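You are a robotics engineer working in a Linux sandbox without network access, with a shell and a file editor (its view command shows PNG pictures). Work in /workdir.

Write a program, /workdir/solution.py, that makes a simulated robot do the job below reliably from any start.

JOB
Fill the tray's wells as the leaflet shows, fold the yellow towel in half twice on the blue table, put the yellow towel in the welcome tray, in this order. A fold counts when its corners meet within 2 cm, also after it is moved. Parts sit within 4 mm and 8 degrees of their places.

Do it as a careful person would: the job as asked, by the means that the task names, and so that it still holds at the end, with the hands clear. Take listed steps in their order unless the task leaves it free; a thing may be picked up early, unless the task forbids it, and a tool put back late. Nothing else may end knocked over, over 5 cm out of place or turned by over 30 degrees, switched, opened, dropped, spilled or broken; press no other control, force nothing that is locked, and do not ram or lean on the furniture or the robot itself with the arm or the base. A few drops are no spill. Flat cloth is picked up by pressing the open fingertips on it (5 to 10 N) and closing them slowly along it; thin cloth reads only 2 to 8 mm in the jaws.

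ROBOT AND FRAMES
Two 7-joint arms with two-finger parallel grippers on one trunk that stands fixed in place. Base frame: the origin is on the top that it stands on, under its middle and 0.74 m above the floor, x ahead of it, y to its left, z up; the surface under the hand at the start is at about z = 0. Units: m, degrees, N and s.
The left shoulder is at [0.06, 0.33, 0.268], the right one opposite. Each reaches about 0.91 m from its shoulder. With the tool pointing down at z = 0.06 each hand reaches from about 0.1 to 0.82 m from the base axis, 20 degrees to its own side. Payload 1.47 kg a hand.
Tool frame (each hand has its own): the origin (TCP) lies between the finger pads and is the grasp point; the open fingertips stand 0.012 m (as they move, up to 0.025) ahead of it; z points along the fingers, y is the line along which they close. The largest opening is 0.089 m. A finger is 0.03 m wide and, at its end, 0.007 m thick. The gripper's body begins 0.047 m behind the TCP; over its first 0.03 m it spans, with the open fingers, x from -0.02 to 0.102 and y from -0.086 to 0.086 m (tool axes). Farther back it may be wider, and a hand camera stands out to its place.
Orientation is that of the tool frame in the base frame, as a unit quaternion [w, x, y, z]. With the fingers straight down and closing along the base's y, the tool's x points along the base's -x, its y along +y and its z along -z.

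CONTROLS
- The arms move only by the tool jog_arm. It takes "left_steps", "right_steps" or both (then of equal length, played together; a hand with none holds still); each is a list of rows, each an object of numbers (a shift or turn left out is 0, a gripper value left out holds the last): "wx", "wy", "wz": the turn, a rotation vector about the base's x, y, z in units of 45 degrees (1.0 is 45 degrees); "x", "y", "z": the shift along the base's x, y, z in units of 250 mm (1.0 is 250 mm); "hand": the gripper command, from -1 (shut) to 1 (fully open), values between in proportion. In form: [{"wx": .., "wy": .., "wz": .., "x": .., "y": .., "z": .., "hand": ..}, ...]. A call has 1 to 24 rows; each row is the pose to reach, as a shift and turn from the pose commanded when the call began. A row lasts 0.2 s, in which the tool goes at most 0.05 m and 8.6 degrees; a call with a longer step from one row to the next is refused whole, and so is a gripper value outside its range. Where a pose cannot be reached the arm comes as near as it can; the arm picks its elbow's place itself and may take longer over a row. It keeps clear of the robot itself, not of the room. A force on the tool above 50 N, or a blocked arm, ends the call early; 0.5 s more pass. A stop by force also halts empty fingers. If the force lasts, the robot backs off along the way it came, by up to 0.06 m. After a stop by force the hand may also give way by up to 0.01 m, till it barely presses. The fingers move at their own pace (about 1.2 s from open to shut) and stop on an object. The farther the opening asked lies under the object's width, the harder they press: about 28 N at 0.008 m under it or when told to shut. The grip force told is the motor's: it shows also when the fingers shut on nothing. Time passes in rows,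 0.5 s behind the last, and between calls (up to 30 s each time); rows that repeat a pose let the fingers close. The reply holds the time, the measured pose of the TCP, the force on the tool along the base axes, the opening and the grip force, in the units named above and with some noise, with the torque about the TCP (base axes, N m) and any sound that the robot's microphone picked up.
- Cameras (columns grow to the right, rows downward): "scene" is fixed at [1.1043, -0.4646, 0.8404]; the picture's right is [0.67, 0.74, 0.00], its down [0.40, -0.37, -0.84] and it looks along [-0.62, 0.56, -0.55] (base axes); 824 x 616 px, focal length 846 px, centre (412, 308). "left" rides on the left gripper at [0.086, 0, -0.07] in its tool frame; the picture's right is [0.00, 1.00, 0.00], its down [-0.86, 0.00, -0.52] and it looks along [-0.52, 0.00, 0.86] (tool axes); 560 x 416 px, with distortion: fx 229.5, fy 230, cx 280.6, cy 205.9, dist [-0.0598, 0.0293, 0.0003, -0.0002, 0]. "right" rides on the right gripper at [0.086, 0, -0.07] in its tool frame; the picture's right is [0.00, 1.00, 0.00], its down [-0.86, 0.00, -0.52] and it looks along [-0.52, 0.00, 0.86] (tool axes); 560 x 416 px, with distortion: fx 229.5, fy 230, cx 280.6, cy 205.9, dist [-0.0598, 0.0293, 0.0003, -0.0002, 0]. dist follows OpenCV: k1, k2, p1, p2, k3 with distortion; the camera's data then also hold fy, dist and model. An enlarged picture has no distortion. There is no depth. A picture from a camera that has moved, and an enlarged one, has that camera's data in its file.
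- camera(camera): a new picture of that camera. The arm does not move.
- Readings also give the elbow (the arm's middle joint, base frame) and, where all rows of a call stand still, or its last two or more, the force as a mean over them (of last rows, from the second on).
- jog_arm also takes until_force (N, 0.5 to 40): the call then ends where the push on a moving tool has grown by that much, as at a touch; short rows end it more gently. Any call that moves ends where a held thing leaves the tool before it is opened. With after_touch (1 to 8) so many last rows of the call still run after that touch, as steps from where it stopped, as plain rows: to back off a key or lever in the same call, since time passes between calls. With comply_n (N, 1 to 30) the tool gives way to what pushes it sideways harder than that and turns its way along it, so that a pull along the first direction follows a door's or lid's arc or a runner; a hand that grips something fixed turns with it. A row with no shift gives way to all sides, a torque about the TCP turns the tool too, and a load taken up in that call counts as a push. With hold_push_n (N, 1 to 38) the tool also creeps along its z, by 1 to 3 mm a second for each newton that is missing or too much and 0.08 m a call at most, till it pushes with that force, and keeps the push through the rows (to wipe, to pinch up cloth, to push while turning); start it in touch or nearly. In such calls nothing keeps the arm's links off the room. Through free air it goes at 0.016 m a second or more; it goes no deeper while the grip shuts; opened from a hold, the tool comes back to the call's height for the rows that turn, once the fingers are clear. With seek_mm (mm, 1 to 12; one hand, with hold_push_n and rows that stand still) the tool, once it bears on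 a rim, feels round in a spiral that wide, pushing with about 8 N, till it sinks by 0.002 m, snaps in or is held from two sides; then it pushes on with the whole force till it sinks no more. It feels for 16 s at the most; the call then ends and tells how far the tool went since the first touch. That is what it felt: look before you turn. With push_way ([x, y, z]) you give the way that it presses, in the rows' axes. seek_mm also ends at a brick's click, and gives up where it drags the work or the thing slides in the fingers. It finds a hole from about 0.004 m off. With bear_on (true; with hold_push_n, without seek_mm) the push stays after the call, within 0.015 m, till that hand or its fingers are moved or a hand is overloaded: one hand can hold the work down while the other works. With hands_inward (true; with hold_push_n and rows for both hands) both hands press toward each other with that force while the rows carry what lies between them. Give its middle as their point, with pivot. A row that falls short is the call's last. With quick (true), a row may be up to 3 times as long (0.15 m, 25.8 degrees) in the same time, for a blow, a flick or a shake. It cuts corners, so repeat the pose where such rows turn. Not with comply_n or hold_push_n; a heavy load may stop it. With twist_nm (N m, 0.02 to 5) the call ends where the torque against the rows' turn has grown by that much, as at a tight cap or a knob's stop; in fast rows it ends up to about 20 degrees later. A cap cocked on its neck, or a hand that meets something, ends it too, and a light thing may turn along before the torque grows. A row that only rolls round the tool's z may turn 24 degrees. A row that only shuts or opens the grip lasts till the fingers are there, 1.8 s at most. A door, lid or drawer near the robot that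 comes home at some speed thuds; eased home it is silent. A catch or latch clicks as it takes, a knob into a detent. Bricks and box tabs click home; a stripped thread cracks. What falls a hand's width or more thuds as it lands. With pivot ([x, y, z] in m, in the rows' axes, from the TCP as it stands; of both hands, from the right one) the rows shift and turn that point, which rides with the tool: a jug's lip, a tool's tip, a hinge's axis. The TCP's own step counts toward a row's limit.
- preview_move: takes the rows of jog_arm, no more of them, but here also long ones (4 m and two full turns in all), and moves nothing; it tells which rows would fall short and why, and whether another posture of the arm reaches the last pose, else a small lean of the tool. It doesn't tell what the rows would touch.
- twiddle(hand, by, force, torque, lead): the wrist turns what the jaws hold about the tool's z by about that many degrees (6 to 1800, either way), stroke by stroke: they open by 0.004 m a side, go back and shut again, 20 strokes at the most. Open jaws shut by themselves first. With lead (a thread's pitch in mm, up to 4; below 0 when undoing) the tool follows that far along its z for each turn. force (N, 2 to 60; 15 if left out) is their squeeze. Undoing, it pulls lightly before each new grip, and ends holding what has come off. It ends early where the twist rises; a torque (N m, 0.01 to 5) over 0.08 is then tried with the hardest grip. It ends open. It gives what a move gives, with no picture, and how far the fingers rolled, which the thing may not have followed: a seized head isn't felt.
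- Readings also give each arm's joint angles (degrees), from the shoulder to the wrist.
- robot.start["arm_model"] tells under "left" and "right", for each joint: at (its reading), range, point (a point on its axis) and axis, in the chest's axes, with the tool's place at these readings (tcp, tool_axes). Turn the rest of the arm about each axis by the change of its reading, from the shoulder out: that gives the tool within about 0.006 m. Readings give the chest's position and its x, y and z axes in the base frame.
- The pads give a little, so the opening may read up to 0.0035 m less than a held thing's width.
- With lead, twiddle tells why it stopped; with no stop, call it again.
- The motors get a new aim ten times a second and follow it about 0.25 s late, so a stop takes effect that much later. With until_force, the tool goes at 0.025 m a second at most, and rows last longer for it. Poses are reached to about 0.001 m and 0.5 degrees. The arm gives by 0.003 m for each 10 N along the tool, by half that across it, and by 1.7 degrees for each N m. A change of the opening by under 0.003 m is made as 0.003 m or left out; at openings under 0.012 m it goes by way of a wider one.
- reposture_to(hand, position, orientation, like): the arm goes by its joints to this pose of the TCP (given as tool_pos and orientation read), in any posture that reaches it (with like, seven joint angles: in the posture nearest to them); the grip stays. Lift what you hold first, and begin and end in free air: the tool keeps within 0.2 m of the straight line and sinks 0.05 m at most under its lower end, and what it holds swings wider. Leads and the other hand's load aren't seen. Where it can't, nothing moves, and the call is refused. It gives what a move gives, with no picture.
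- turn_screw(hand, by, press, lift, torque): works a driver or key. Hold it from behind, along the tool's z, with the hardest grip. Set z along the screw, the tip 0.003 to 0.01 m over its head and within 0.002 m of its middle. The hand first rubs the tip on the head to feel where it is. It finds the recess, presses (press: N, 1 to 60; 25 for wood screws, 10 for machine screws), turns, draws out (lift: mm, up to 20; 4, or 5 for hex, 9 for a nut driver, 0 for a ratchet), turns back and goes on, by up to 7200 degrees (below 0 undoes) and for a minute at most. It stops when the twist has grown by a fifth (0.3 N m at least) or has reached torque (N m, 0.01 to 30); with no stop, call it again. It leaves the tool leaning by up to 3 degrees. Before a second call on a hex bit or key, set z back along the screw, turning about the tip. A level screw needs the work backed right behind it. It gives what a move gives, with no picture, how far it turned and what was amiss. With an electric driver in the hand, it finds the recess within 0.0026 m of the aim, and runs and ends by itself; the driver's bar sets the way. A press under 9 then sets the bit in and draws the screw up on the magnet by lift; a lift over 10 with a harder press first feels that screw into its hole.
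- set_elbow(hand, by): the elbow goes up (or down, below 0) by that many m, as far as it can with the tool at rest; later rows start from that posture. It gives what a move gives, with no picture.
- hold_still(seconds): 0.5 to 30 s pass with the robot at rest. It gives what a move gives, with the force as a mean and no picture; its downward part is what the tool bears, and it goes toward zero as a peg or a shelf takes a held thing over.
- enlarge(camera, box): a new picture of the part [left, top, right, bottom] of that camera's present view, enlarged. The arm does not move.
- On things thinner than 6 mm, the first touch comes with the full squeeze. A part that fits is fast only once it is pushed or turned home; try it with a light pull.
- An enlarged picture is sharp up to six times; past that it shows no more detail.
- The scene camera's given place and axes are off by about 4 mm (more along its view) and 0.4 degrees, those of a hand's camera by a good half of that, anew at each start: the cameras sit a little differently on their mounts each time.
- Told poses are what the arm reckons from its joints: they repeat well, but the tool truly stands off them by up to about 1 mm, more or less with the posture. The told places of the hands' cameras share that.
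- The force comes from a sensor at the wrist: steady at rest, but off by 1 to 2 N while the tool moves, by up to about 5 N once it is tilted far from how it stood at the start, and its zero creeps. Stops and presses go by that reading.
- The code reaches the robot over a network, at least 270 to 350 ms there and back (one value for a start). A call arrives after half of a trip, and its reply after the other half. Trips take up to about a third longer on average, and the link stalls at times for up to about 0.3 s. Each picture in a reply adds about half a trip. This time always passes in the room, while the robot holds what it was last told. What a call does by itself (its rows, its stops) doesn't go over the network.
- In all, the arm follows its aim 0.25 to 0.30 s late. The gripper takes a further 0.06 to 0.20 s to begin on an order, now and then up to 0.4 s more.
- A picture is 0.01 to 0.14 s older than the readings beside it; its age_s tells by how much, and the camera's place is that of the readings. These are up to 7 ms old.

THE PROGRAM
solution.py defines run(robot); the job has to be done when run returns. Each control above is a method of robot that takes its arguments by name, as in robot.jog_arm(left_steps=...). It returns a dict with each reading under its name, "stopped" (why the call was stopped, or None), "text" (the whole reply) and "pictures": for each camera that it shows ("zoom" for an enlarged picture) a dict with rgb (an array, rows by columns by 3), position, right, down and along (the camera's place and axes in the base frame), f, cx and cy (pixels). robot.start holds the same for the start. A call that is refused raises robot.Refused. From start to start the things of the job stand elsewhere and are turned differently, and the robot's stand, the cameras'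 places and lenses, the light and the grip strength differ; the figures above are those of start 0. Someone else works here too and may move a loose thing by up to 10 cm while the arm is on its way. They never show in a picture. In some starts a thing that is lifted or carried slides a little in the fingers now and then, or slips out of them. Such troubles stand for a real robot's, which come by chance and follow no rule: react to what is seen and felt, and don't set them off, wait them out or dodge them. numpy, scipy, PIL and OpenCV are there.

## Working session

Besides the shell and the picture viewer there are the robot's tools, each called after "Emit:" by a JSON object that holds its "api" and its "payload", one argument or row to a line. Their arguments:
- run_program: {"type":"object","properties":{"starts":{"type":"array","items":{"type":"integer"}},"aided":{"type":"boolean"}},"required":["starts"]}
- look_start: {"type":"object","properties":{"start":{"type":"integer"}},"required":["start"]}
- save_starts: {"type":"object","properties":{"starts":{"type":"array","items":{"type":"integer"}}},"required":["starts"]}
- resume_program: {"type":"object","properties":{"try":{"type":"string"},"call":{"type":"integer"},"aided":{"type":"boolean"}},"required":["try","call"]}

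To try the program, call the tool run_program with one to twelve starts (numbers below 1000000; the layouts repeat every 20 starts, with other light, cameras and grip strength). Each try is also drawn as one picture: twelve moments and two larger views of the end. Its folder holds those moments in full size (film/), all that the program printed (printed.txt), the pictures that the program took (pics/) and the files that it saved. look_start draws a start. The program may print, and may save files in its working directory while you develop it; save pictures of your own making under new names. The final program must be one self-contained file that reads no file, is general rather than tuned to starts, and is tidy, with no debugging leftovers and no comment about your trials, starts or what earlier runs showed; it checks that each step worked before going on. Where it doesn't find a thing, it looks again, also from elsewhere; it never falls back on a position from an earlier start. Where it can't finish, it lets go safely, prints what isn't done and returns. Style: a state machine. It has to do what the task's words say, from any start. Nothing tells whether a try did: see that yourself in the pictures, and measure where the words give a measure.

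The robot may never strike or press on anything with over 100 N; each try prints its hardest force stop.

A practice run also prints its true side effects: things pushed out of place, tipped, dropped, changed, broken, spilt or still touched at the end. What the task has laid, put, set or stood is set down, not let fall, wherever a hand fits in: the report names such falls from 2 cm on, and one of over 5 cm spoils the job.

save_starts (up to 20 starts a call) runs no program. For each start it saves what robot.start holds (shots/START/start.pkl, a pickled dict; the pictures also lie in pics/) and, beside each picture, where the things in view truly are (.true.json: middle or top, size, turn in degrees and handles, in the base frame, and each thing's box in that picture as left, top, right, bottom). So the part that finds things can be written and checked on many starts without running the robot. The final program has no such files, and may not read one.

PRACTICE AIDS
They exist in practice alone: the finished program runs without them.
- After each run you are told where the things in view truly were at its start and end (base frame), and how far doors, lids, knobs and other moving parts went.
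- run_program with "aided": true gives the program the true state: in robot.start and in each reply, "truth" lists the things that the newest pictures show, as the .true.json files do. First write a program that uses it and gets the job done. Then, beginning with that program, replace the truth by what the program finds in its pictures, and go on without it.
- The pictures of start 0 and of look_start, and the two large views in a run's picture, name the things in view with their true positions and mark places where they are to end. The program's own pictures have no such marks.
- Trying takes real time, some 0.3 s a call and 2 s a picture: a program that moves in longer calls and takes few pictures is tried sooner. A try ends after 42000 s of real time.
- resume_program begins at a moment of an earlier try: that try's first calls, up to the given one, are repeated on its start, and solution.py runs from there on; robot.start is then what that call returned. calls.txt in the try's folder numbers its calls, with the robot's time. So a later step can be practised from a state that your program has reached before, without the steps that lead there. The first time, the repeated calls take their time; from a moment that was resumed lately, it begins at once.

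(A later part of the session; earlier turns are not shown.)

```bash
cd /workdir/dev; cat p3c_find.py p4_plan.py
```

```text
from p3b_fit import *
#<
# ----------------------------------------------------------------------------
# Finding the parts and the tray
# ----------------------------------------------------------------------------

def colour_scores(part, views, middles, turns):
    """How well the pictures show the part at each of many poses; 1 is best."""
    skin = middles[:, None] + (part.skin - part.middle) @ turns.transpose(0, 2, 1)
    normals = part.normals @ turns.transpose(0, 2, 1)
    own = part.pieces[0][1]
    total, seen = np.zeros(len(middles)), np.full(len(middles), 0.15)
    for view in views:
        toward = view.position - middles
        facing = (normals @ (toward / np.linalg.norm(toward, axis=1, keepdims=True))[..., None])[..., 0]
        pixels = view.project(skin)
        visible = view.sees(skin) * (1 - view.read(view.colour("black"), pixels))
        weights = np.maximum(facing, 0.0)
        weights /= weights.sum(1, keepdims=True)
        fits = np.zeros(facing.shape)
        for paint in set(part.paints):
            these = [p == paint for p in part.paints]
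            fits[:, these] = view.read(view.colour(*paint), pixels[:, these])
        rim = np.abs(facing) < 0.4
        halo = (view.sample(view.colour(own), skin + 0.011 * normals) * rim).sum(1) / np.maximum(rim.sum(1), 1)
        share = (weights * visible).sum(1)
        total += (weights * visible * fits).sum(1) - 0.8 * halo * share
        seen += share
    return total / seen


def climb(score, middle, R, slack, rounds=5, count=160):
    """Improves a pose by trying random changes that get smaller; slack is in mm and degrees."""
    random, best = np.random.default_rng(0), -np.inf
    for k in range(rounds):
        changes = random.normal(size=(count, 6)) * slack * 0.65 ** k
        changes[0] = 0.0
        middles, turns = middle + changes[:, :3] / 1000, turn(changes[:, 3:]) @ R
        scores = score(middles, turns)
        middle, R, best = middles[scores.argmax()], turns[scores.argmax()], scores.max()
    return best, middle, R


def rests(part, fallen):
    """The ways in which a part can rest on a level top, as (orientation, height of its middle)."""
    ways = [([0, 0, 0], part.height / 2, 360 if part.is_round else 15, 180)]
    if fallen:
        ways += [([0, 90, 0], part.half[0], 20, 360), ([0, 180, 0], part.height / 2, 360 if part.is_round else 15, 180)]
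        ways += [] if part.is_round else [([90, 0, 0], part.half[1], 20, 360)]
    return [(turn([0, 0, yaw]) @ turn(tip), height) for tip, height, step, span in ways for yaw in range(0, span, step)]


def refine_part(part, views, pose, free=False, reaches=(5, 3, 2, 1.5)):
    slack = [6, 6, 4, 6, 6, 6] if free else [6, 6, 0.3, 0.1, 0.1, 0.1 if part.is_round and is_upright(pose) else 8]
    return fit_outline(views, part_sketch(part), pose, slack, reaches, pivot=placed(pose, part.middle))


def settle_part(part, views, pose, free=False):
    """The best of the outline fits that start at the pose and a little beside it."""
    away = unit(at(pose.p - views[0].position, 0.0))
    shifts = [by * away for by in (0.0, 0.005, -0.005, -0.01)] + [by * np.cross(UP, away) for by in (0.004, -0.004)]
    fits = [refine_part(part, views, Pose(pose.p + shift, pose.R), free) for shift in shifts]
    return max(fits, key=lambda fit: fit[1])[0]


def part_merit(part, views, pose):
    """How surely the part is at this pose, by colours and edges; above 0.3 it is there."""
    colours = colour_scores(part, views, placed(pose, [part.middle]), pose.R[None])[0]
    edges = fit_outline(views, part_sketch(part), pose, [0.01] * 6, (2,))[1]
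    return max(colours, 0.0) * (0.35 + edges)


def find_part(part, views, spots, fallen=False):
    """The likeliest pose of a part over these spots of the table, and its merit."""
    def score(middles, turns):
        return colour_scores(part, views, middles, turns)

    hints = [cv2.dilate(view.colour(part.pieces[-1][1] if part.name == "lotion" else part.pieces[0][1]), disc(12))
             for view in views]
    trials = []
    for R, height in rests(part, fallen):
        for lift in (0.0, 0.025) if fallen else (0.0,):
            middles = spots + (height + lift) * UP
            hinted = [view.sees(middles) * view.sample(hint, middles) for view, hint in zip(views, hints)]
            middles = middles[np.max(hinted, 0) > 0.7]
            if len(middles):
                scores = score(middles, np.tile(R, (len(middles), 1, 1)))
                trials += [(scores[k], middles[k], R, lift) for k in np.argsort(-scores)[:12]]
    trials.sort(key=lambda trial: -trial[0])
    tried, found = [], [(None, 0.0)]
    for _, middle, R, lift in trials:
        if len(tried) >= (7 if fallen else 3):
            break
        if any(np.linalg.norm(middle - m) < 0.02 and R[:, 2] @ S[:, 2] > 0.8 and abs(R[2, 1] - S[2, 1]) < 0.5
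               for m, S in tried):
            continue
        tried.append((middle, R))
        for free in ([True] if lift else [False, True] if fallen else [False]):
            _, centre, S = climb(score, middle, R, np.array([6, 6, 8, 12, 12, 12] if free else [5, 5, 0, 0, 0, 10]))
            pose = settle_part(part, views, Pose(centre - S @ part.middle, S), free)
            if placed(pose, part.points)[:, 2].min() > -0.006:
                found.append((pose, part_merit(part, views, pose) * (0.85 if free else 1.0)))
    return max(found, key=lambda entry: entry[1])


def level_search(view, image, points, weights, around, shifts, yaws):
    """The level pose near `around` at which the weighted points see the most in the image."""
    moves = np.array([[x, y, 0.0] for x in shifts[0] for y in shifts[1]])
    best = (-np.inf, around)
    for yaw in yaws:
        pose = Pose(around.p, turn([0.0, 0.0, yaw]) @ around.R)
        spots = placed(pose, points) + moves[:, None]
        scores = (view.sample(image, spots) * view.sees(spots)) @ weights / np.abs(weights).sum()
        scores -= 0.05 * np.linalg.norm(moves, axis=1) + 1e-4 * abs(yaw)
        if scores.max() > best[0]:
            best = (scores.max(), Pose(pose.p + moves[scores.argmax()], pose.R))
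    return best


def steps(reach, step):
    return np.arange(-reach, reach + step / 2, step)


def tray_by_outline(view, around, reach, yaws):
    """The tray's pose within a few mm, from where the oak ends."""
    oak = (2 * view.colour("oak") - 1) * (1 - view.colour("black"))
    along = np.linspace(-0.93, 0.93, 12)
    square = np.array([way for t in along for way in ([1, t], [-1, t], [t, 1], [t, -1])])
    weights = np.repeat([1.0, -1.0], len(square))
    pose = around
    for gap, shifts, turns in ((0.014, (steps(reach[0], 0.012), steps(reach[1], 0.012)), yaws),
                               (0.005, (steps(0.015, 0.003),) * 2, steps(4, 1.0))):
        flat = np.vstack([square * (TRAY_HALF - gap), square * (TRAY_HALF + gap)])
        score, pose = level_search(view, oak, np.hstack([flat, np.full((len(flat), 1), 0.024)]), weights, pose, shifts, turns)
    return score, pose


def tray_by_wells(view, around, empty, in_the_way, reach):
    """The tray's pose from the rims of the empty wells, and the share of them that is seen there."""
    sketch = wells_sketch(empty, in_the_way)
    rim = sketch(view, around)[0][::3]
    if len(rim) < 6:
        return around, 0.0
    centres = np.array([at(part.well, WELL_TOP) for part in empty])
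    outward = rim - centres[np.linalg.norm(rim[:, None] - centres, axis=2).argmin(1)]
    outward *= 0.0025 / np.linalg.norm(outward, axis=1, keepdims=True)
    pivot = rim.mean(0)
    shifted = compose(around, standing(pivot, 0.0))
    _, shifted = level_search(view, view.shades.mean(2), np.vstack([rim + outward, rim - outward]) - pivot,
                              np.repeat([1.0, -1.0], len(rim)), shifted, (steps(reach, 0.0015),) * 2, steps(200 * reach, 1.0))
    guess = compose(shifted, standing(-pivot, 0.0))
    return fit_outline([view], sketch, guess, [3, 3, 0.8, 0.15, 0.15, 1], (2, 1, 1), pivot=shifted.p, dark_inside=True)


def find_tray(view, empty, in_the_way=(), last=None):
    """The tray's pose, or None. Without a last pose its empty wells tell which way it faces."""
    if last is None:
        score, rough = tray_by_outline(view, standing([0.27, 0.62, 0.0], 0.0), (0.15, 0.26), steps(45, 3.0))
        guesses = [compose(rough, standing(np.zeros(3), 90.0 * k)) for k in range(4)]
    else:
        score, rough = tray_by_outline(view, last, (0.12, 0.12), steps(24, 3.0))
        guesses = [rough]
    if not empty:
        return rough if score > 0.3 else None
    pose, support = max((tray_by_wells(view, guess, empty, in_the_way, 0.015) for guess in guesses), key=lambda fit: fit[1])
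    return pose if support > 0.55 else None


def part_in_hand(part, view, tool, hold, felt=False):
    """The pose of a held part, which may have slid or swung between the pads, or None.

    With `felt`, a touch has just told how far down it hangs.
    """
    def fit(ahead, down, swing):
        moved = Pose(tool.p + tool.R @ [ahead, 0.0, 0.0] - down * UP, tool.R @ turn([0.0, swing, 0.0]))
        slack = [2.5, 0.7, 0.7 if felt else 4, 0.3, 5 if swing else 0.6, 0.3]
        pose, support = fit_outline([view], part_sketch(part), compose(moved, inverse(hold)), slack, (3, 2, 1, 1),
                                    axes=downward(heading(tool.R[:, 1]) + 90.0), pivot=tool.p)
        return pose, support - 3 * down - 0.1 * bool(swing)

    downs = (0.0,) if felt else (0.0, 0.005, 0.011)
    fits = [fit(ahead, down, 0) for ahead in (0.0, 0.003, -0.003) for down in downs]
    if max(support for _, support in fits) < 0.6:
        fits += [fit(0.0, down, swing) for swing in (6, -6, 14, -14) for down in downs[:2]]
    pose, support = max(fits, key=lambda entry: entry[1])
    return pose if support > 0.42 else None


def stands_in_well(part, view, tray):
    """Whether the picture shows the outline of the part where it stands out of its well."""
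    def sketch(view, pose):
        points, normals = part_sketch(part)(view, pose)
        shown = (points[:, 2] > WELL_TOP) & (view.sample(view.colour("black"), placed(pose, points)) < 0.5)
        return points[shown], normals[shown]

    fits = [fit_outline([view], sketch, seat(part, Pose(tray.p + shift, tray.R)), [2, 2, 0.5, 0.5, 0.5, 1], (3, 2, 1))
            for shift in 0.003 * np.array([[0, 0, 0], [1, 0, 0], [-1, 0, 0], [0, 1, 0], [0, -1, 0]])]
    return max(support for _, support in fits)
from p3c_find import *
#<
# ----------------------------------------------------------------------------
# Planning how a part is taken and set down
# ----------------------------------------------------------------------------

CLEAR_HEIGHT = 0.115         # what is higher than this passes over all parts
SPARE_OPENING = 0.022

# hold: the tool's pose in the part's frame; width: the part's in the jaws; goal: the pose where it is set down
Carry = namedtuple("Carry", "part hand hold width goal into_well")


def finger_balls(opening):
    levels = [(tip_reach(opening) - 0.006, 0.004, 0.006), (0.002, 0.006, 0.007), (-0.016, 0.01, 0.01), (-0.036, 0.02, 0.014)]
    return np.array([[x * (0.015 - radius), side * (opening / 2 + out), z, radius]
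                     for z, out, radius in levels for side in (-1, 1) for x in (-1, 1)])


def hand_room(tool, opening, pillars):
    """The least gap between the hand and the pillars or the furniture."""
    balls = np.vstack([finger_balls(opening), HAND_BALLS])
    points = placed(tool, balls[:, :3])
    gaps = np.minimum(pillar_gaps(points, pillars), furniture_gaps(points + 0.012 * UP))
    return float((gaps - balls[:, 3]).min())


def open_for(width):
    return min(width + SPARE_OPENING, 0.085)


def over(tool, lowest):
    """The tool raised so far that a point now at the height `lowest` is clear of all parts."""
    return raised(tool, CLEAR_HEIGHT - lowest)


def tip_height(tool):
    return placed(tool, [[-0.015, 0.0, 0.025], [0.015, 0.0, 0.025]])[:, 2].min()


def pick_path(tool):
    hover = over(tool, tip_height(tool))
    return [hover] + polyline([hover, tool, over(tool, 0.0)])


def set_path(tool):
    hover = over(tool, 0.0)
    return [hover] + line(hover, tool)


def holds(part, pose, hand, pillars):
    """Ways to take the part where it is, the best first, as (hold, width)."""
    lying = not is_upright(pose)
    floor = placed(pose, part.points)[:, 2].min()
    options = []
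    for pitch in (55, -45, 45, 65, -35, 35) if lying else (0, -12, -24, 12, 24, 36, -36):
        for spin in np.arange(0.0, 360.0, min(part.step, 90)):
            hold = Pose((0.55 * part.height if lying else part.grip_height) * UP, downward(spin, pitch))
            tool = compose(pose, hold)
            if abs(tool.R[2, 1]) > 0.13 or tool.R[2, 2] > -0.5:
                continue
            tool = raised(tool, max(0.0, floor + 0.002 - tip_height(tool)))
            width = part.width(hold.R[:, 1])
            room = hand_room(tool, open_for(width), pillars)
            wrist = abs(wrap(heading(tool.R[:, 1]) + 90.0 - azimuth(hand, tool.p)))
            if room > 0.0:
                merit = 4 * min(room, 0.014) - 1e-4 * wrist - 1e-3 * abs(abs(pitch) - 45 * lying) + 0.1 * width
                options.append((merit, compose(inverse(pose), tool), width))
    return [option[1:] for option in sorted(options, key=lambda option: -option[0])]


def well_goals(part, tray, hold, width, pillars):
    """Poses of the part in its well for this hold, those first that let the camera see the well."""
    if not -0.45 < hold.R[2, 0] < 0.25:
        return []
    options = []
    for spin in np.arange(0.0, 360.0, part.step):
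        goal = seat(part, tray, spin)
        tool = compose(goal, hold)
        room = hand_room(tool, width + 0.012, pillars)
        aside = abs(wrap(heading(tool.R[:, 1]) + 90.0 - heading(-tray.R[:, 1])))
        if room > 0.002:
            options.append((4 * min(room, 0.012) - 2e-4 * aside, goal))
    return [goal for _, goal in sorted(options, key=lambda option: -option[0])]


def table_goals(hold, hand, pillars):
    """Free places in the table's middle where the left hand can take a part well."""
    spots = Grid((0.31, -0.03), (0.2, 0.36), 0.02).points(0.0).reshape(-1, 3)
    room = np.minimum(pillar_gaps(spots, pillars), 0.085)
    goals = []
    for spot in spots[np.argsort(np.linalg.norm(spots - [0.33, 0.0, 0.0], axis=1) - 8 * room)[:4]]:
        for wrist in (0, 30, -30, 60, -60, 150, -150, 100, -100):
            goal = standing(spot, azimuth(hand, spot) + wrist - heading(hold.R[:, 1]) - 90.0)
            if hand_room(compose(goal, hold), 0.08, pillars) > 0.006:
                goals.append(goal)
    return goals


def carry_path(hand, take, put):
    lift, lower = pick_path(take), set_path(put)
    return lift + arc(hand, lift[-1], lower[0]) + lower[1:]


def plan_carry(body, part, pose, tray, pillars, shunned, aside=False):
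    """Straight into the well if the left hand can do that, else (or if told `aside`) to a better place on the table."""
    known = {}

    def can_set(hand, tool):
        key = (hand, *np.round(tool.p, 3), *np.round(tool.R.ravel(), 2))
        if key not in known:
            known[key] = not shunned(hand, tool) and body.can_do(hand, set_path(tool))
        return known[key]

    def options(hand, into_well):
        for hold, width in holds(part, pose, hand, pillars):
            tool = compose(pose, hold)
            goals = well_goals(part, tray, hold, width, pillars) if into_well else table_goals(hold, hand, pillars)
            if goals and not shunned(hand, tool) and body.can_do(hand, pick_path(tool)):
                feasible = (goal for goal in goals if can_set(hand, compose(goal, hold)))
                yield from (Carry(part, hand, hold, width, goal, into_well) for goal in itertools.islice(feasible, 3))

    ways = [(hand, False) for hand in sorted(HANDS, key=lambda hand: abs(np.linalg.norm(pose.p[:2] - SHOULDER[hand]) - 0.45))]
    if is_upright(pose) and not aside:
        ways.insert(0, ("left", True))
    for hand, into_well in ways:
        if np.linalg.norm(pose.p[:2] - SHOULDER[hand]) > 0.8:
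            continue
        first = None
        for carry in itertools.islice(options(hand, into_well), 24):
            if body.can_do(hand, carry_path(hand, compose(pose, carry.hold), compose(carry.goal, carry.hold))):
                return carry
            first = first or carry
        if first:
            return first
    return None
```

```bash
cd /workdir/dev; for f in dbg.py x2.py x4.py x5.py x6.py x7.py x8.py mm.py lg dat.py tl.py; do echo "#### $f"; cat $f; done; cat ../solution.py; ls ../runs | tail -30
```

```text
#### dbg.py
import time, numpy as np, pickle, json, os
class Spy:
    """dev wrapper: logs every call to log.txt, keeps truth"""
    def __init__(s,robot):
        s._r=robot; s.start=robot.start; s.Refused=robot.Refused; s.t0=time.time(); s.f=open('log.txt','w'); s.truth={}; s.n=0; s.last=robot.start; s._tr(robot.start); s.lastpic=None
    def _tr(s,r):
        for t in r.get('truth') or []: s.truth[t['name']]=t
    def thing(s,n): return next(t for k,t in s.truth.items() if n in k)
    def log(s,*a): print(*a,file=s.f,flush=True)
    def __getattr__(s,name):
        def f(**k):
            s.n+=1
            d={a:(len(v) if a.endswith('steps') else v) for a,v in k.items() if a not in('like','orientation','position')}
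            try: r=getattr(s._r,name)(**k)
            except s.Refused as e: s.log(s.n,name,d,'REFUSED',e); raise
            s._tr(r); x=''
            if 'left_tool_pos' in r:
                s.last=r
                for h in ('left','right'):
                    if h+'_steps' in k or k.get('hand')==h: x+=f" |{h[0]} {r[h+'_tool_pos']} o={r[h+'_opening']} F={r[h+'_ft_force']} e={r[h+'_elbow'][0]:.2f}"
            ex=[l[:150] for l in r['text'].split('\n') if any(w in l for w in ['reach','sound','heard','short','stopped','first touch','hardest'])]
            s.log(f"{s.n} t={s.last['t']:.0f}/{time.time()-s.t0:.0f}",name,d,x,*ex)
            if r.get('pictures') and r.get('truth'):
                import glob
                fs=sorted(glob.glob('pics/*.png'))
                if fs: json.dump(r['truth'],open(fs[-1].replace('.png','.true.json'),'w'))
            return r
        return f
    def towel(s,m='',cam='scene',show=True):
        s.camera(camera=cam); t=s.thing('towel'); C=np.array(t['own_corners'])
        msg=f"[{s.last['t']:.0f}/{time.time()-s.t0:.0f}] {m} C={(C*1000).round().astype(int).tolist()} open={t['lies_open']} top={t['top_z']} o={s.last['left_opening']},{s.last['right_opening']}"
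        s.log(msg)
        if show: print(msg,flush=True)
        return C
#### x2.py
from p4_plan import *
from dbg import Spy
PARK={'left':Pose(np.array([0.43,0.58,0.32]),downward(0,0)),'right':Pose(np.array([0.33,-0.62,0.32]),downward(-45))}
def run(robot):
    s=Spy(robot); b=Body(s)
    def T(n): t=s.thing(n); return standing(at(t['centre'],0),t['yaw'])
    def note(m): s.log('#',m,s.n)
    b.travel({'left':[PARK['left']],'right':[Pose(np.array([0.43,-0.12,0.32]),downward(0,-15))]},0.089)
    s.camera(camera='left'); s.camera(camera='right')
    b.travel({'left':[Pose(np.array([0.43,0.22,0.32]),downward(0,-15))],'right':[PARK['right']]})
    s.camera(camera='left'); s.camera(camera='scene')
    shun=[]
    def shunned(h,t): return any(h==g and np.linalg.norm(t.p-u.p)<0.02 and np.linalg.norm(turn_between(t.R,u.R))<35 for g,u in shun)
    for part in PARTS:
        for attempt in range(4):
            tool=None
            try:
                pose=T(part.name); tray=T('oak'); tw=s.thing('towel')
                if s.thing(part.name)['tilt']>20: print(part.name,'lying',s.thing(part.name)); break
                pil=np.vstack([[[*tw['centre'][:2],0.09,0.04]]]+[o.pillars(T(o.name)) for o in PARTS if o is not part])
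                c=plan_carry(b,part,pose,tray,pil,shunned); h=c.hand; o='right' if h=='left' else 'left'
                if np.linalg.norm(b.pose(o).p-PARK[o].p)>0.02: b.travel({o:[PARK[o]]})
                tool=compose(pose,c.hold); b.travel({h:pick_path(tool)},open_for(c.width))
                s.camera(camera=h); note(f'hover {part.name} {h}')
                if np.linalg.norm(T(part.name).p-pose.p)>0.004: print(part.name,'MOVED',pose.p,T(part.name).p); continue
                if b.move({h:tool},until_force=6): raise Setback('touch')
                b.grip([h],c.width-0.005); w=b.opening(h)
                b.move({h:over(tool,0.0)})
                tool=compose(c.goal,c.hold); b.travel({h:set_path(tool)})
                s.camera(camera=h); note(f'above {part.name} {h}')
                goal=c.goal
                if c.into_well:
                    t2=T('oak')
                    if np.linalg.norm(t2.p-tray.p)>0.004: print('tray MOVED',tray.p,t2.p)
                    goal=compose(t2,compose(inverse(tray),goal)); tool=compose(goal,c.hold)
                    b.move({h:raised(tool,0.039)})
                    s.camera(camera=h); note(f'low {part.name} {h}'); s.enlarge(camera=h,box=[130,110,430,333]); note(f'zoom {part.name} {h}')
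                    t=s.thing(part.name); exp=compose(b.pose(h),inverse(c.hold)); off=np.array(t['centre'])-(exp.p+exp.R[:,2]*part.height/2)
                    if np.linalg.norm(off)>0.002 or t['tilt']>2: print(part.name,'in hand off',off.round(4),t['tilt'])
                    tool=Pose(tool.p-off*(np.abs(off)>0.0012),tool.R)
                for dx in ([0,0],[1,0],[-1,0],[0,1],[0,-1],[1,1],[-1,-1],[1,-1],[-1,1]):
                    t=Pose(tool.p+0.0012*np.array([*dx,0]),tool.R)
                    if c.into_well: b.move({h:raised(t,0.03)})
                    b.move({h:raised(t,-0.004)},until_force=3); dz=b.pose(h).p[2]-t.p[2]
                    if dz<0.012: break
                print(part.name,h,'well' if c.into_well else 'relay',dx,'dz %.4f w %.4f %.4f'%(dz,w,b.opening(h)),'t',s.last['t'])
                b.grip([h],c.width+0.012); b.move({h:over(b.pose(h),tip_height(b.pose(h)))})
                s.camera(camera=h); note(f'after {part.name} {h}')
                if c.into_well: break
            except Setback as e:
                print(part.name,'SETBACK',e)
                if tool is not None: shun.append((h,tool))
                try: b.move({h:Pose(at(b.pose(h).p,0.2),b.pose(h).R)},opening=0.08)
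                except Setback: pass
                s.camera(camera=h); s.camera(camera='scene')
    b.travel({'left':[PARK['left']]},0.089); s.camera(camera='left'); note('end')
#### x4.py
from p2_view import *
from dbg import Spy
from x1 import both
def zoom(s,p,half=0.07):
    v=View(s.scene); c=v.project(p); h=half*v.focal[0]/np.linalg.norm(p-v.position)
    box=[int(c[0]-h*4/3),int(c[1]-h),int(c[0]+h*4/3),int(c[1]+h)]
    box=[max(box[0],0),max(box[1],0),min(box[2],824),min(box[3],616)]
    r=s.enlarge(camera='scene',box=box)
    try: return (np.array(s.thing('towel')['own_corners'])*1000).round().astype(int).tolist()
    except Exception: return None
def setup(robot):
    s=Spy(robot); b=Body(s); s.scene=s.camera(camera='scene')['pictures']['scene']; return s,b
def corners(s): return np.array(s.thing('towel')['own_corners'])
def pin(b,T,g=0.045,push=8,rows=4,z0=0.04,hover=0.1,low=0.018,then=None):
    """T: hand -> (xy,R)"""
    b.travel({h:[Pose(at(xy,hover),R)]+polyline([Pose(at(xy,hover),R),Pose(at(xy,0.03),R)]+(then[h] if then else [])) for h,(xy,R) in T.items()},g)
    b.move({h:Pose(at(xy,z0),R) for h,(xy,R) in T.items()})
    for h,(xy,R) in T.items(): b.move({h:Pose(at(xy,low),R)},step=0.005,until_force=5)
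    z={h:b.pose(h).p[2].round(4) for h in T}
    b.call('jog_arm',hold_push_n=push,**{h+'_steps':[dict(hand=b.grip_value(g))]*2+[dict(hand=b.grip_value(g*(1-k/rows))) for k in range(1,rows+1)] for h in T})
    print('  pinch',{h:(float(z[h]),float(b.pose(h).p[2]),b.opening(h)) for h in T})
    return z
def run(robot):
    s,b=setup(robot); h='right'
    for name,inside,g,ang in (('a',0.025,0.045,0),('b',0.008,0.045,0),('c',0.025,0.045,90),('d',0.012,0.06,45)):
        C=corners(s); c=C[0,:2]; bis=heading(unit(C[1,:2]-c)+unit(C[3,:2]-c))
        yaw=wrap(bis+ang+90-20,180)+20
        xy=c+inside*direction(bis)
        print(name,'before',(C[0]*1000).round(),round(bis),round(yaw))
        z=pin(b,{h:(xy,downward(yaw))},g=g); p=b.pose(h)
        print(' pinched',z,b.opening(h),zoom(s,at(xy,0.02))[0])
        b.move({h:raised(p,0.05)}); print(' lifted',b.opening(h),b.pose(h).p,zoom(s,at(xy,0.04))[0])
        b.move({h:raised(p,0.003)}); b.grip([h],0.035); b.move({h:raised(p,0.06)})
        print(' released',zoom(s,at(xy,0.02))[0])
#### x5.py
from x4 import *
def st(s,m,cam='scene'):
    s.camera(camera=cam); t=s.thing('towel'); print(f"[{s.last['t']:.0f}/{time.time()-s.t0:.0f}]",m,(corners(s)*1000).round().astype(int).tolist(),'open',t['lies_open'],'o',s.last['left_opening'],s.last['right_opening'],'call',s.n,flush=True); return corners(s)
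import time
def run(robot):
    s,b=setup(robot); C=corners(s); mid=np.array(s.thing('towel')['centre'][:2])
    c3=C[3,:2]+0.022*direction(120); c0=C[0,:2]+np.array([0.022,-0.005])
    pin(b,{'right':(c3,downward(0))})
    b.move({'right':Pose(at(c3+[0.04,-0.06],0.07),downward(0))})
    C=st(s,'3 pulled'); c0=C[0,:2]+np.array([0.022,-0.005])
    pin(b,{'left':(c0,downward(-100))},z0=0.05)
    st(s,'0 pinched')
    b.move({h:raised(b.pose(h),0.15) for h in HANDS})
    T={'left':Pose(np.array([0.40,0.12,0.45]),downward(-30)),'right':Pose(np.array([0.40,-0.12,0.45]),downward(30))}
    b.move(T); st(s,'up')
    T={'left':Pose(np.array([0.58,0.12,0.43]),downward(-30)),'right':Pose(np.array([0.58,-0.12,0.43]),downward(30))}
    b.move(T); st(s,'out')
    T={'left':Pose(np.array([0.58,0.17,0.43]),downward(-30)),'right':Pose(np.array([0.58,-0.17,0.43]),downward(30))}
    print(b.move(T,until_force=2),b.pose('left').p,b.pose('right').p); st(s,'taut')
#### x6.py
from x5 import *
def hang(s,b,y0=0.18):
    b.move(both(0.42,y0,-y0,0.34)); b.move(both(0.50,y0,-y0,0.34))
    b.move(both(0.50,0.26,-0.26,0.34),until_force=2); y=(b.pose('left').p[1]-b.pose('right').p[1])/2-0.004; print('half span',y); st(s,'taut'); return y
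def follow(b,P): b.jog({h:polyline([b.pose(h)]+[p[h] for p in P]) for h in HANDS})
def run(robot):
    s,b=setup(robot)
    C=corners(s)
    end=both(0.23,0.21,-0.21,0.06,-20)
    pin(b,{'left':(np.array([0.235,0.165]),downward(0,-15)),'right':(C[0,:2]+[0.015,0.025],downward(0,-15))},z0=0.05,hover=0.1)
    y=hang(s,b)
    follow(b,[both(x,y,-y,z,p) for x,z,p in ((0.50,0.30,0),(0.42,0.275,0),(0.33,0.21,-8),(0.26,0.12,-16),(0.225,0.055,-20))]); st(s,'laid')
    b.grip(HANDS,0.045); b.move({h:raised(b.pose(h),0.1) for h in HANDS}); b.move(both(0.45,0.15,-0.15,0.33,-15)); C=st(s,'released','left')
    if np.linalg.norm(C[2]-C[3])<0.43: return
    u=unit(C[2,:2]-C[3,:2]); n=np.array([u[1],-u[0]]); yaw=heading(n)
    pin(b,{'left':(C[2,:2]-0.025*u-0.017*n,downward(yaw)),'right':(C[3,:2]+0.025*u-0.017*n,downward(yaw))})
    y=hang(s,b,0.2)
    follow(b,[both(x,y,-y,z,p) for x,z,p in ((0.50,0.30,0),(0.42,0.275,0),(0.33,0.21,-8),(0.27,0.13,-15))]); C=st(s,'half laid'); st(s,'','left')
#### x7.py
from x6 import *
def pin2(s,b,spots,tries=3):
    todo=list(HANDS if len(spots(corners(s),0))==2 else spots(corners(s),0))
    for k in range(tries):
        T=spots(corners(s),k); pin(b,{h:T[h] for h in todo},g=0.045+0.008*k,hover=0.07 if k else 0.1)
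        todo=[h for h in todo if b.opening(h)<0.003]
        if not todo: return
        b.grip(todo,0.045); b.move({h:raised(b.pose(h),0.04) for h in todo}); s.camera(camera='scene')
def run(robot):
    s,b=setup(robot)
    def spots(C,k):
        u=unit(C[2,:2]-C[3,:2]); n=np.array([u[1],-u[0]]); yaw=heading(n)
        return {'left':(C[2,:2]-(0.03+0.004*k)*u-0.017*n,downward(yaw)),'right':(C[3,:2]+(0.03+0.004*k)*u-0.017*n,downward(yaw))}
    pin2(s,b,spots)
    y=hang(s,b,0.19)
    follow(b,[both(x,y,-y,z,p) for x,z,p in ((0.50,0.31,0),(0.42,0.29,0),(0.33,0.22,-8),(0.27,0.14,-15))]); C=st(s,'half laid'); st(s,'','left')
    xf=(C[0,0]+C[1,0])/2; ym=(C[0,1]+C[1,1])/2; u=unit(C[1,:2]-C[0,:2]); n=np.array([u[1],-u[0]]); m=np.array([xf,ym])
    def F(d,z): return {h:Pose(at(m-d*n+SIDE[h]*y*u,z),downward(heading(n))) for h in HANDS}
    follow(b,[F(0.15,0.15),F(0.08,0.12),F(0.04,0.085)]); C=st(s,'over'); st(s,'','left')
    m=(C[0,:2]+C[1,:2])/2
    follow(b,[F(0.017,0.045)]); st(s,'down'); st(s,'','left')
    b.grip(HANDS,0.04); b.move({h:raised(b.pose(h),0.06) for h in HANDS}); st(s,'released','left'); print(s.thing('towel'))
    b.move(both(0.45,0.15,-0.15,0.33,-15)); st(s,'','left')
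#### x8.py
from x7 import *
def run(robot):
    s,b=setup(robot); C=corners(s); K=np.array(s.thing('towel')['corners'])
    u=unit(C[1,:2]-C[0,:2]); n=np.array([u[1],-u[0]]); yaw=heading(n); h='left'
    A=C[1,:2]-0.065*n; B=C[0,:2]-0.065*n; L=np.linalg.norm(A-B); M=(A+B)/2; r=L/2-0.025
    b.travel({'right':[Pose(np.array([0.40,-0.55,0.3]),downward(-20))]})
    path=[Pose(at(M+u*r*np.cos(np.radians(a)),0.035+0.62*r*np.sin(np.radians(a))),downward(yaw,0,-35*a/180)) for a in range(15,181,15)]
    print(path[-1].R[:,2],u)
    pin(b,{h:(A-0.03*u,downward(yaw))},g=0.05,then={h:path}); zoom(s,b.pose(h).p,0.12)
    b.jog({h:polyline([b.pose(h)]+path[:6])}); st(s,'mid')
    b.jog({h:polyline([b.pose(h)]+path[6:11])}); st(s,'near',h)
    b.move({h:raised(path[-1],0.012)}); print(zoom(s,b.pose(h).p,0.12))
    b.grip([h],0.035); b.move({h:b.shifted(h,-0.05*b.pose(h).R[:,2])}); b.move({h:Pose(at(M-0.1*u+0.08*n,0.25),downward(0,-15))}); C=st(s,'released',h); print(s.thing('towel'))
    E=C[:,:2].mean(0)-0.065*n
    pin(b,{h:(E+0.025*u,downward(yaw))},g=0.065,z0=0.065,push=10); zoom(s,b.pose(h).p,0.12)
    b.move({h:b.shifted(h,at(0.05*u,0.08))}); print(zoom(s,b.pose(h).p-[0,0,0.04],0.14),b.opening(h))
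    b.move({h:b.shifted(h,at(0.15*u,0.18))}); print(zoom(s,b.pose(h).p-[0,0,0.12],0.2),b.opening(h))
#### mm.py
import sys,glob,cv2,numpy as np,os
cols=int(sys.argv[1]); fs=[]
for a in sys.argv[2:]:
    run,pat,sl=(a.split('/')+['',':'])[:3]; sl=sl or ':'
    for d in (sorted(glob.glob(f'/workdir/runs/{run}*'),key=lambda d:int(d.split('start')[1])) if run!='last' else sorted(glob.glob('/workdir/runs/*'))[-1:]):
        f=[f for f in sorted(glob.glob(d+'/pics/*.png')) if not os.path.basename(f).startswith('000') and any(p in os.path.basename(f) for p in pat.split(','))]
        try: x=eval('f['+sl+']')
        except IndexError: continue
        fs+=x if isinstance(x,list) else [x]
w=int(os.environ.get('W',1600))//cols; h=w*3//4; ims=[]
for f in fs:
    im=cv2.resize(cv2.imread(f),(w,h),interpolation=cv2.INTER_AREA); cv2.putText(im,f.split('/')[3].replace('_start','s')+' '+os.path.basename(f)[:-4],(4,16),0,0.5,(0,0,255),1); ims.append(im)
while len(ims)%cols: ims.append(np.zeros_like(ims[0]))
cv2.imwrite('/workdir/view/a.jpg',np.vstack([np.hstack(ims[i:i+cols]) for i in range(0,len(ims),cols)]),[1,88]); print(len(fs))
#### lg
#!/bin/bash
d=$(ls -d /workdir/runs/${1:-*}* | tail -1)
grep -vE "camera|^\[" $d/log.txt | sed -E "s/hardest press[^N]*N//; s/'(left|right)_steps': /\1/g; s/stopped in row ([0-9]+) \(([a-z]+) hand\)/STOP \1 \2/; s/the force on the tool changed.*//; s/jog_arm //" | cut -c1-${2:-230}
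#### dat.py
from tl import *
import re
def notes(run='011',kind=None,name=None):
    out=[]
    for d in sorted(glob.glob(f'/workdir/runs/{run}_*'),key=lambda d:int(d.split('start')[1])):
        fs=[f for f in sorted(glob.glob(d+'/pics/*.png')) if not os.path.basename(f).startswith('000')]; k=-1
        for l in open(d+'/log.txt'):
            w=l.split()
            if len(w)>2 and w[2] in('camera','enlarge'): k+=1
            if w[0]=='#' and (kind is None or w[1]==kind) and (name is None or w[2]==name):
                if k<len(fs): out.append((int(d.split('start')[1]),w[1],w[2],fs[k]))
    return out
def tru(f):
    p=f.replace('.png','.true.json')
    return json.load(open(p)) if os.path.exists(p) else []
def thing(f,n): return next((t for t in tru(f) if n in t['name']),None)
from p3c_find import *
PN={p.name:p for p in PARTS}
def tpose(f,n):
    t=thing(f,n)
    return None if t is None else standing(at(t['centre'],0 if n=='oak' else t['centre'][2]-PN[n].height/2),t['yaw'])
def view_of(f,mount=None):
    if 'zoom' in f:
        fs=sorted(glob.glob(os.path.dirname(f)+'/*.png')); return View(pic(f),mount,View(pic(fs[fs.index(f)-1])).table_colour)
    return View(pic(f),mount)
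def tool_of(v):
    A=np.array([[0,1,0],[-0.857,0,-0.515],[-0.515,0,0.857]]); R=v.told_axes.T@Rotation.from_matrix(A).as_matrix(); return Pose(v.told_position-R@CAMERA_IN_TOOL,R)
def draw(v,items,scale=3,box=None):
    im=np.clip(v.rgb,0,255).astype(np.uint8)[...,::-1]; P=[v.project(placed(pose,sk(v,pose)[0])) for sk,pose in items]
    if box is None:
        c=(P[0].min(0)+P[0].max(0))/2; h=int(187/scale); box=np.array([c[0]-h,c[1]-h,c[0]+h,c[1]+h]).round().astype(int)
    M=np.array([[scale,0,-box[0]*scale],[0,scale,-box[1]*scale]],float); im=cv2.warpAffine(np.ascontiguousarray(im),M,(int((box[2]-box[0])*scale),int((box[3]-box[1])*scale)),flags=cv2.INTER_CUBIC)
    for p,c in zip(P,[(0,0,255),(255,0,255),(0,255,255)]*3):
        for q in p: cv2.circle(im,tuple(((q-box[:2])*scale*8).round().astype(int).tolist()),6,c,-1,cv2.LINE_AA,3)
    return im
MO=pickle.load(open('/workdir/dev/mounts2.pkl','rb'))
S12=(0,2,4,5,6,8,9,10,11,12,14,17)
def cam_of(f): return 'left' if 'left' in os.path.basename(f) or 'zoom' in f else 'right' if 'right' in os.path.basename(f) else 'scene'
def mview(s,f): return view_of(f,MO.get((s,cam_of(f))))
def survey_files(s): return [x for x in sorted(glob.glob(f'/workdir/runs/011_start{s}/pics/*.png')) if '000' not in os.path.basename(x)][:4]
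#### tl.py
from p2_view import *
import glob,json,os,pickle,sys
np.set_printoptions(precision=4,suppress=True,linewidth=160)
def pic(path):
    p=json.load(open(path.replace('.png','.json'))); p['rgb']=cv2.imread(path)[...,::-1].copy(); return p
def run_dir(r='last'): return sorted(glob.glob('/workdir/runs/*'))[-1] if r=='last' else sorted(glob.glob(f'/workdir/runs/{r}*'))[-1]
def pics(r,pat=''): return [f for f in sorted(glob.glob(run_dir(r)+'/pics/*.png')) if pat in os.path.basename(f)]
def topview(v,g,z=0.004,ticks=0.1):
    im=np.clip(v.sample(v.rgb,g.points(z)),0,255).astype(np.uint8)[...,::-1].copy()
    if ticks:
        for x in np.arange(0,0.6,ticks):
            for y in np.arange(-0.5,1,ticks): cv2.drawMarker(im,tuple(int(round(c)) for c in g.to_cell([x,y])),(0,0,255) if abs(y)<1e-6 else (0,0,0),0,5)
    return im
def show(ims,cols,name='a',q=88):
    h=max(i.shape[0] for i in ims); w=max(i.shape[1] for i in ims)
    ims=[np.pad(i if i.ndim==3 else np.dstack([i]*3),((0,h-i.shape[0]),(0,w-i.shape[1]),(0,0))) for i in ims]
    while len(ims)%cols: ims.append(np.zeros_like(ims[0]))
    cv2.imwrite(f'/workdir/view/{name}.jpg',np.vstack([np.hstack(ims[i:i+cols]) for i in range(0,len(ims),cols)]),[1,q])
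import sys; sys.path.insert(0,'/workdir/dev')
from x8 import run
006_start1
007_start13
007_start16
007_start3
007_start7
008_start1
009_start1
010_start1
011_start0
011_start10
011_start11
011_start12
011_start14
011_start17
011_start2
011_start4
011_start5
011_start6
011_start8
011_start9
012_start3
012_start7
013_start1
014_start1
015_start1
016_start1
017_start1
018_start1
019_start1
020_start1
```

View /workdir/start0/pics/000_scene.png

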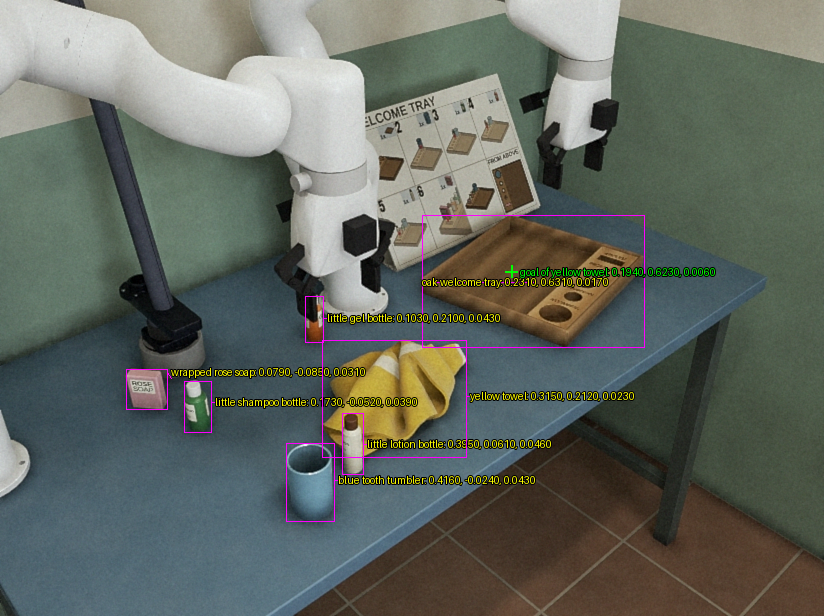

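```bash
cd /workdir; cat dev/x1.py | head -12; for r in 014 015 016 017 018 019 020; do echo "== $r"; cat runs/${r}_start1/printed.txt | cut -c1-220 | head -30; done; python3 dev/mm.py 4 016/scene,left/-6: 018/scene,left/-6: 019/scene,left/-8:
```

```text
from p1_motion import *
from dbg import Spy
def pinch(b,T,g=0.045,push=7,rows=6,z0=0.036,hover=0.09,then=None):
    plans={}
    for h,(xy,yaw) in T.items():
        R=downward(yaw); plans[h]=[Pose(at(xy,hover),R)]+line(Pose(at(xy,hover),R),Pose(at(xy,0.03),R))+(then[h] if then else [])
    b.travel(plans,g)
    b.move({h:Pose(at(xy,z0),downward(yaw)) for h,(xy,yaw) in T.items()})
    b.call('jog_arm',hold_push_n=push,**{h+'_steps':[dict(hand=b.grip_value(g))]*2+[dict(hand=b.grip_value(g*(1-k/rows))) for k in range(1,rows+1)] for h in T})
def both(x,yl,yr,z,pitch=0,roll=0): return {'left':Pose(np.array([x,yl,z]),downward(0,pitch,roll)),'right':Pose(np.array([x,yr,z]),downward(0,pitch,-roll))}
def qpinch(b,T,g=0.045,push=6,rows=4,z0=0.045,hover=0.08,each=False):
    plans={}
== 014
[229/99] 3 pulled [[197, 192, 11], [315, 319, 4], [307, 246, 57], [369, 72, 3]] open 0.28 o 0.064 0.0 call 9
Traceback (most recent call last):
  File "/workdir/dev/x5.py", line 11, in run
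    pin(b,{'left':(c0,downward(-100))},z0=0.05)
    ~~~^^^^^^^^^^^^^^^^^^^^^^^^^^^^^^^^^^^^^^^^
  File "/workdir/dev/x4.py", line 16, in pin
    b.travel({h:[Pose(at(xy,hover),R)]+line(Pose(at(xy,hover),R),Pose(at(xy,0.03),R)) for h,(xy,R) in T.items()},g)
    ~~~~~~~~^^^^^^^^^^^^^^^^^^^^^^^^^^^^^^^^^^^^^^^^^^^^^^^^^^^^^^^^^^^^^^^^^^^^^^^^^^^^^^^^^^^^^^^^^^^^^^^^^^^^^^^
  File "/workdir/dev/p1_motion.py", line 369, in travel
    self.reposture(hand, plan)
    ~~~~~~~~~~~~~~^^^^^^^^^^^^
  File "/workdir/dev/p1_motion.py", line 385, in reposture
    reply = self.call("reposture_to", hand=hand, position=pose.p.tolist(),
  File "/workdir/dev/p1_motion.py", line 287, in call
    raise Setback(f"{control} was refused: {refusal}") from None
p1_motion.Setback: reposture_to was refused: it found no way there; nothing moved
== 015
  pinch {'right': (0.0301, 0.0302, 0.0065)}
[227/106] 3 pulled [[213, 181, 35], [316, 315, 3], [359, 229, 10], [384, 43, 38]] open 0.36 o 0.064 0.006 call 9
Traceback (most recent call last):
  File "/workdir/dev/x5.py", line 11, in run
    pin(b,{'left':(c0,downward(-100))},z0=0.05)
    ~~~^^^^^^^^^^^^^^^^^^^^^^^^^^^^^^^^^^^^^^^^
  File "/workdir/dev/x4.py", line 16, in pin
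    b.travel({h:[Pose(at(xy,hover),R)]+polyline([Pose(at(xy,hover),R),Pose(at(xy,0.03),R)]+(then[h] if then else [])) for h,(xy,R) in T.items()},g)
    ~~~~~~~~^^^^^^^^^^^^^^^^^^^^^^^^^^^^^^^^^^^^^^^^^^^^^^^^^^^^^^^^^^^^^^^^^^^^^^^^^^^^^^^^^^^^^^^^^^^^^^^^^^^^^^^^^^^^^^^^^^^^^^^^^^^^^^^^^^^^^^^
  File "/workdir/dev/p1_motion.py", line 412, in travel
    self.jog({hand: self.route(hand, plan) for hand, plan in plans.items()}, opening)
                    ~~~~~~~~~~^^^^^^^^^^^^
  File "/workdir/dev/p1_motion.py", line 408, in route
    raise OutOfReach(f"the {hand} arm has no safe way there")
p1_motion.OutOfReach: the left arm has no safe way there
== 016
[234/59] drag [[202, 58, 33], [358, 208, 3], [398, 90, 8], [372, -101, 44]] open 0.41 o 0.064 0.006 call 5
[236/82] drag [[207, -55, 30], [377, 89, 3], [409, -32, 8], [373, -221, 43]] open 0.42 o 0.064 0.006 call 7
[238/101] drag [[207, -55, 30], [377, 89, 3], [409, -32, 8], [373, -221, 43]] open 0.42 o 0.0645 0.006 call 9
== 017
Traceback (most recent call last):
  File "/workdir/dev/x6.py", line 11, in run
    pin(b,{'left':(np.array([0.235,0.165]),downward(0,-15)),'right':(C[0,:2]+[0.015,0.02],downward(0,-15))},z0=0.05,hover=0.1)
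    ~~~^^^^^^^^^^^^^^^^^^^^^^^^^^^^^^^^^^^^^^^^^^^^^^^^^^^^^^^^^^^^^^^^^^^^^^^^^^^^^^^^^^^^^^^^^^^^^^^^^^^^^^^^^^^^^^^^^^^^^^^
  File "/workdir/dev/x4.py", line 16, in pin
    b.travel({h:[Pose(at(xy,hover),R)]+polyline([Pose(at(xy,hover),R),Pose(at(xy,0.03),R)]+(then[h] if then else [])) for h,(xy,R) in T.items()},g)
    ~~~~~~~~^^^^^^^^^^^^^^^^^^^^^^^^^^^^^^^^^^^^^^^^^^^^^^^^^^^^^^^^^^^^^^^^^^^^^^^^^^^^^^^^^^^^^^^^^^^^^^^^^^^^^^^^^^^^^^^^^^^^^^^^^^^^^^^^^^^^^^^
  File "/workdir/dev/p1_motion.py", line 412, in travel
    self.jog({hand: self.route(hand, plan) for hand, plan in plans.items()}, opening)
                    ~~~~~~~~~~^^^^^^^^^^^^
  File "/workdir/dev/p1_motion.py", line 408, in route
    raise OutOfReach(f"the {hand} arm has no safe way there")
p1_motion.OutOfReach: the right arm has no safe way there
== 018
  pinch {'left': (0.0322, 0.033, 0.0068), 'right': (0.031, 0.0307, 0.0065)}
half span 0.1799
[313/244] taut [[491, -186, 311], [506, 207, 320], [485, 215, 123], [575, -234, 259]] open 0.27 o 0.0044 0.006 call 12
[317/288] laid [[207, -183, 31], [223, 204, 41], [300, 234, 3], [297, -237, 9]] open 0.48 o 0.0039 0.006 call 14
[323/326] released [[210, -197, 29], [208, 221, 40], [300, 234, 3], [300, -237, 7]] open 0.5 o 0.0447 0.0452 call 18
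  pinch {'left': (0.0325, 0.0314, 0.0013), 'right': (0.0275, 0.0282, 0.0047)}
half span 0.25575000000000003
[351/606] taut [[532, -234, 92], [260, -110, 3], [505, 18, 3], [509, -267, 301]] open 0.44 o 0.0 0.0047 call 30
[356/658] half laid [[433, -222, 29], [260, -110, 3], [505, 19, 3], [269, -268, 94]] open 0.41 o 0.0 0.0047 call 32
[356/664]  [[433, -222, 29], [260, -110, 3], [505, 19, 3], [269, -268, 94]] open 0.41 o 0.0 0.0047 call 33
== 019
  pinch {'left': (0.0325, 0.0323, 0.0036), 'right': (0.0282, 0.0292, 0.0044)}
half span 0.20505
[350/323] taut [[430, -267, 83], [511, 191, 38], [520, 209, 332], [512, -217, 299]] open 0.27 o 0.0029 0.0044 call 13
[355/363] half laid [[341, -260, 3], [442, 208, 3], [287, 205, 128], [271, -214, 98]] open 0.59 o 0.0029 0.0044 call 15
[355/367]  [[341, -260, 3], [442, 208, 3], [287, 205, 128], [271, -214, 98]] open 0.59 o 0.0029 0.0044 call 16
[358/398] over [[305, -281, 3], [446, 190, 3], [417, 178, 78], [319, -229, 45]] open 0.5 o 0.0029 0.0044 call 18
[358/405]  [[305, -281, 3], [446, 190, 3], [417, 178, 78], [319, -229, 45]] open 0.5 o 0.0029 0.0044 call 19
[361/433] down [[302, -284, 3], [446, 182, 3], [423, 154, 37], [320, -252, 12]] open 0.48 o 0.0029 0.0044 call 21
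[361/439]  [[302, -284, 3], [446, 182, 3], [423, 154, 37], [320, -252, 13]] open 0.48 o 0.0029 0.0044 call 22
[365/463] released [[302, -284, 3], [446, 182, 3], [445, 170, 24], [318, -255, 15]] open 0.48 o 0.04 0.0403 call 25
{'name': 'yellow towel', 'centre': [0.337, -0.04, 0.007], 'corners': [[0.203, -0.248, 0.006], [0.319, -0.292, 0.003], [0.465, 0.179, 0.003], [0.332, 0.214, 0.013]], 'top_z': 0.033, 'own_corners': [[0.302, -0.284, 0.003],
[368/472]  [[302, -284, 3], [446, 182, 3], [445, 170, 24], [318, -255, 15]] open 0.48 o 0.04 0.0403 call 27
== 020
[-0.16934168 -0.54800851 -0.81915204] [0.29523822 0.95542367]
  pinch {'left': (0.0294, 0.0319, 0.0112)}
[387/160] mid [[308, -275, 3], [323, 21, 78], [377, -28, 141], [322, -245, 15]] open 0.29 o 0.0088 0.0403 call 12
[391/240] near [[308, -280, 3], [244, -171, 31], [316, -242, 43], [322, -250, 15]] open 0.23 o 0.0083 0.0403 call 14
[[309, -285, 3], [245, -178, 33], [313, -252, 36], [322, -254, 15]]
[399/336] released [[309, -281, 3], [267, -158, 28], [291, -335, 4], [323, -251, 15]] open 0.27 o 0.0343 0.0403 call 20
{'name': 'yellow towel', 'centre': [0.285, -0.18, 0.015], 'corners': [[0.19, -0.306, 0.024], [0.291, -0.335, 0.004], [0.385, -0.087, 0.034], [0.237, -0.066, 0.014]], 'top_z': 0.056, 'own_corners': [[0.309, -0.281, 0.003]
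  pinch {'left': (0.0389, 0.0407, 0.0177)}
[[283, -246, 12], [278, -136, 66], [289, -257, 19], [339, -231, 48]] 0.0161
[[317, -100, 184], [322, 8, 246], [336, -106, 192], [374, -82, 206]] 0.0161
19
```

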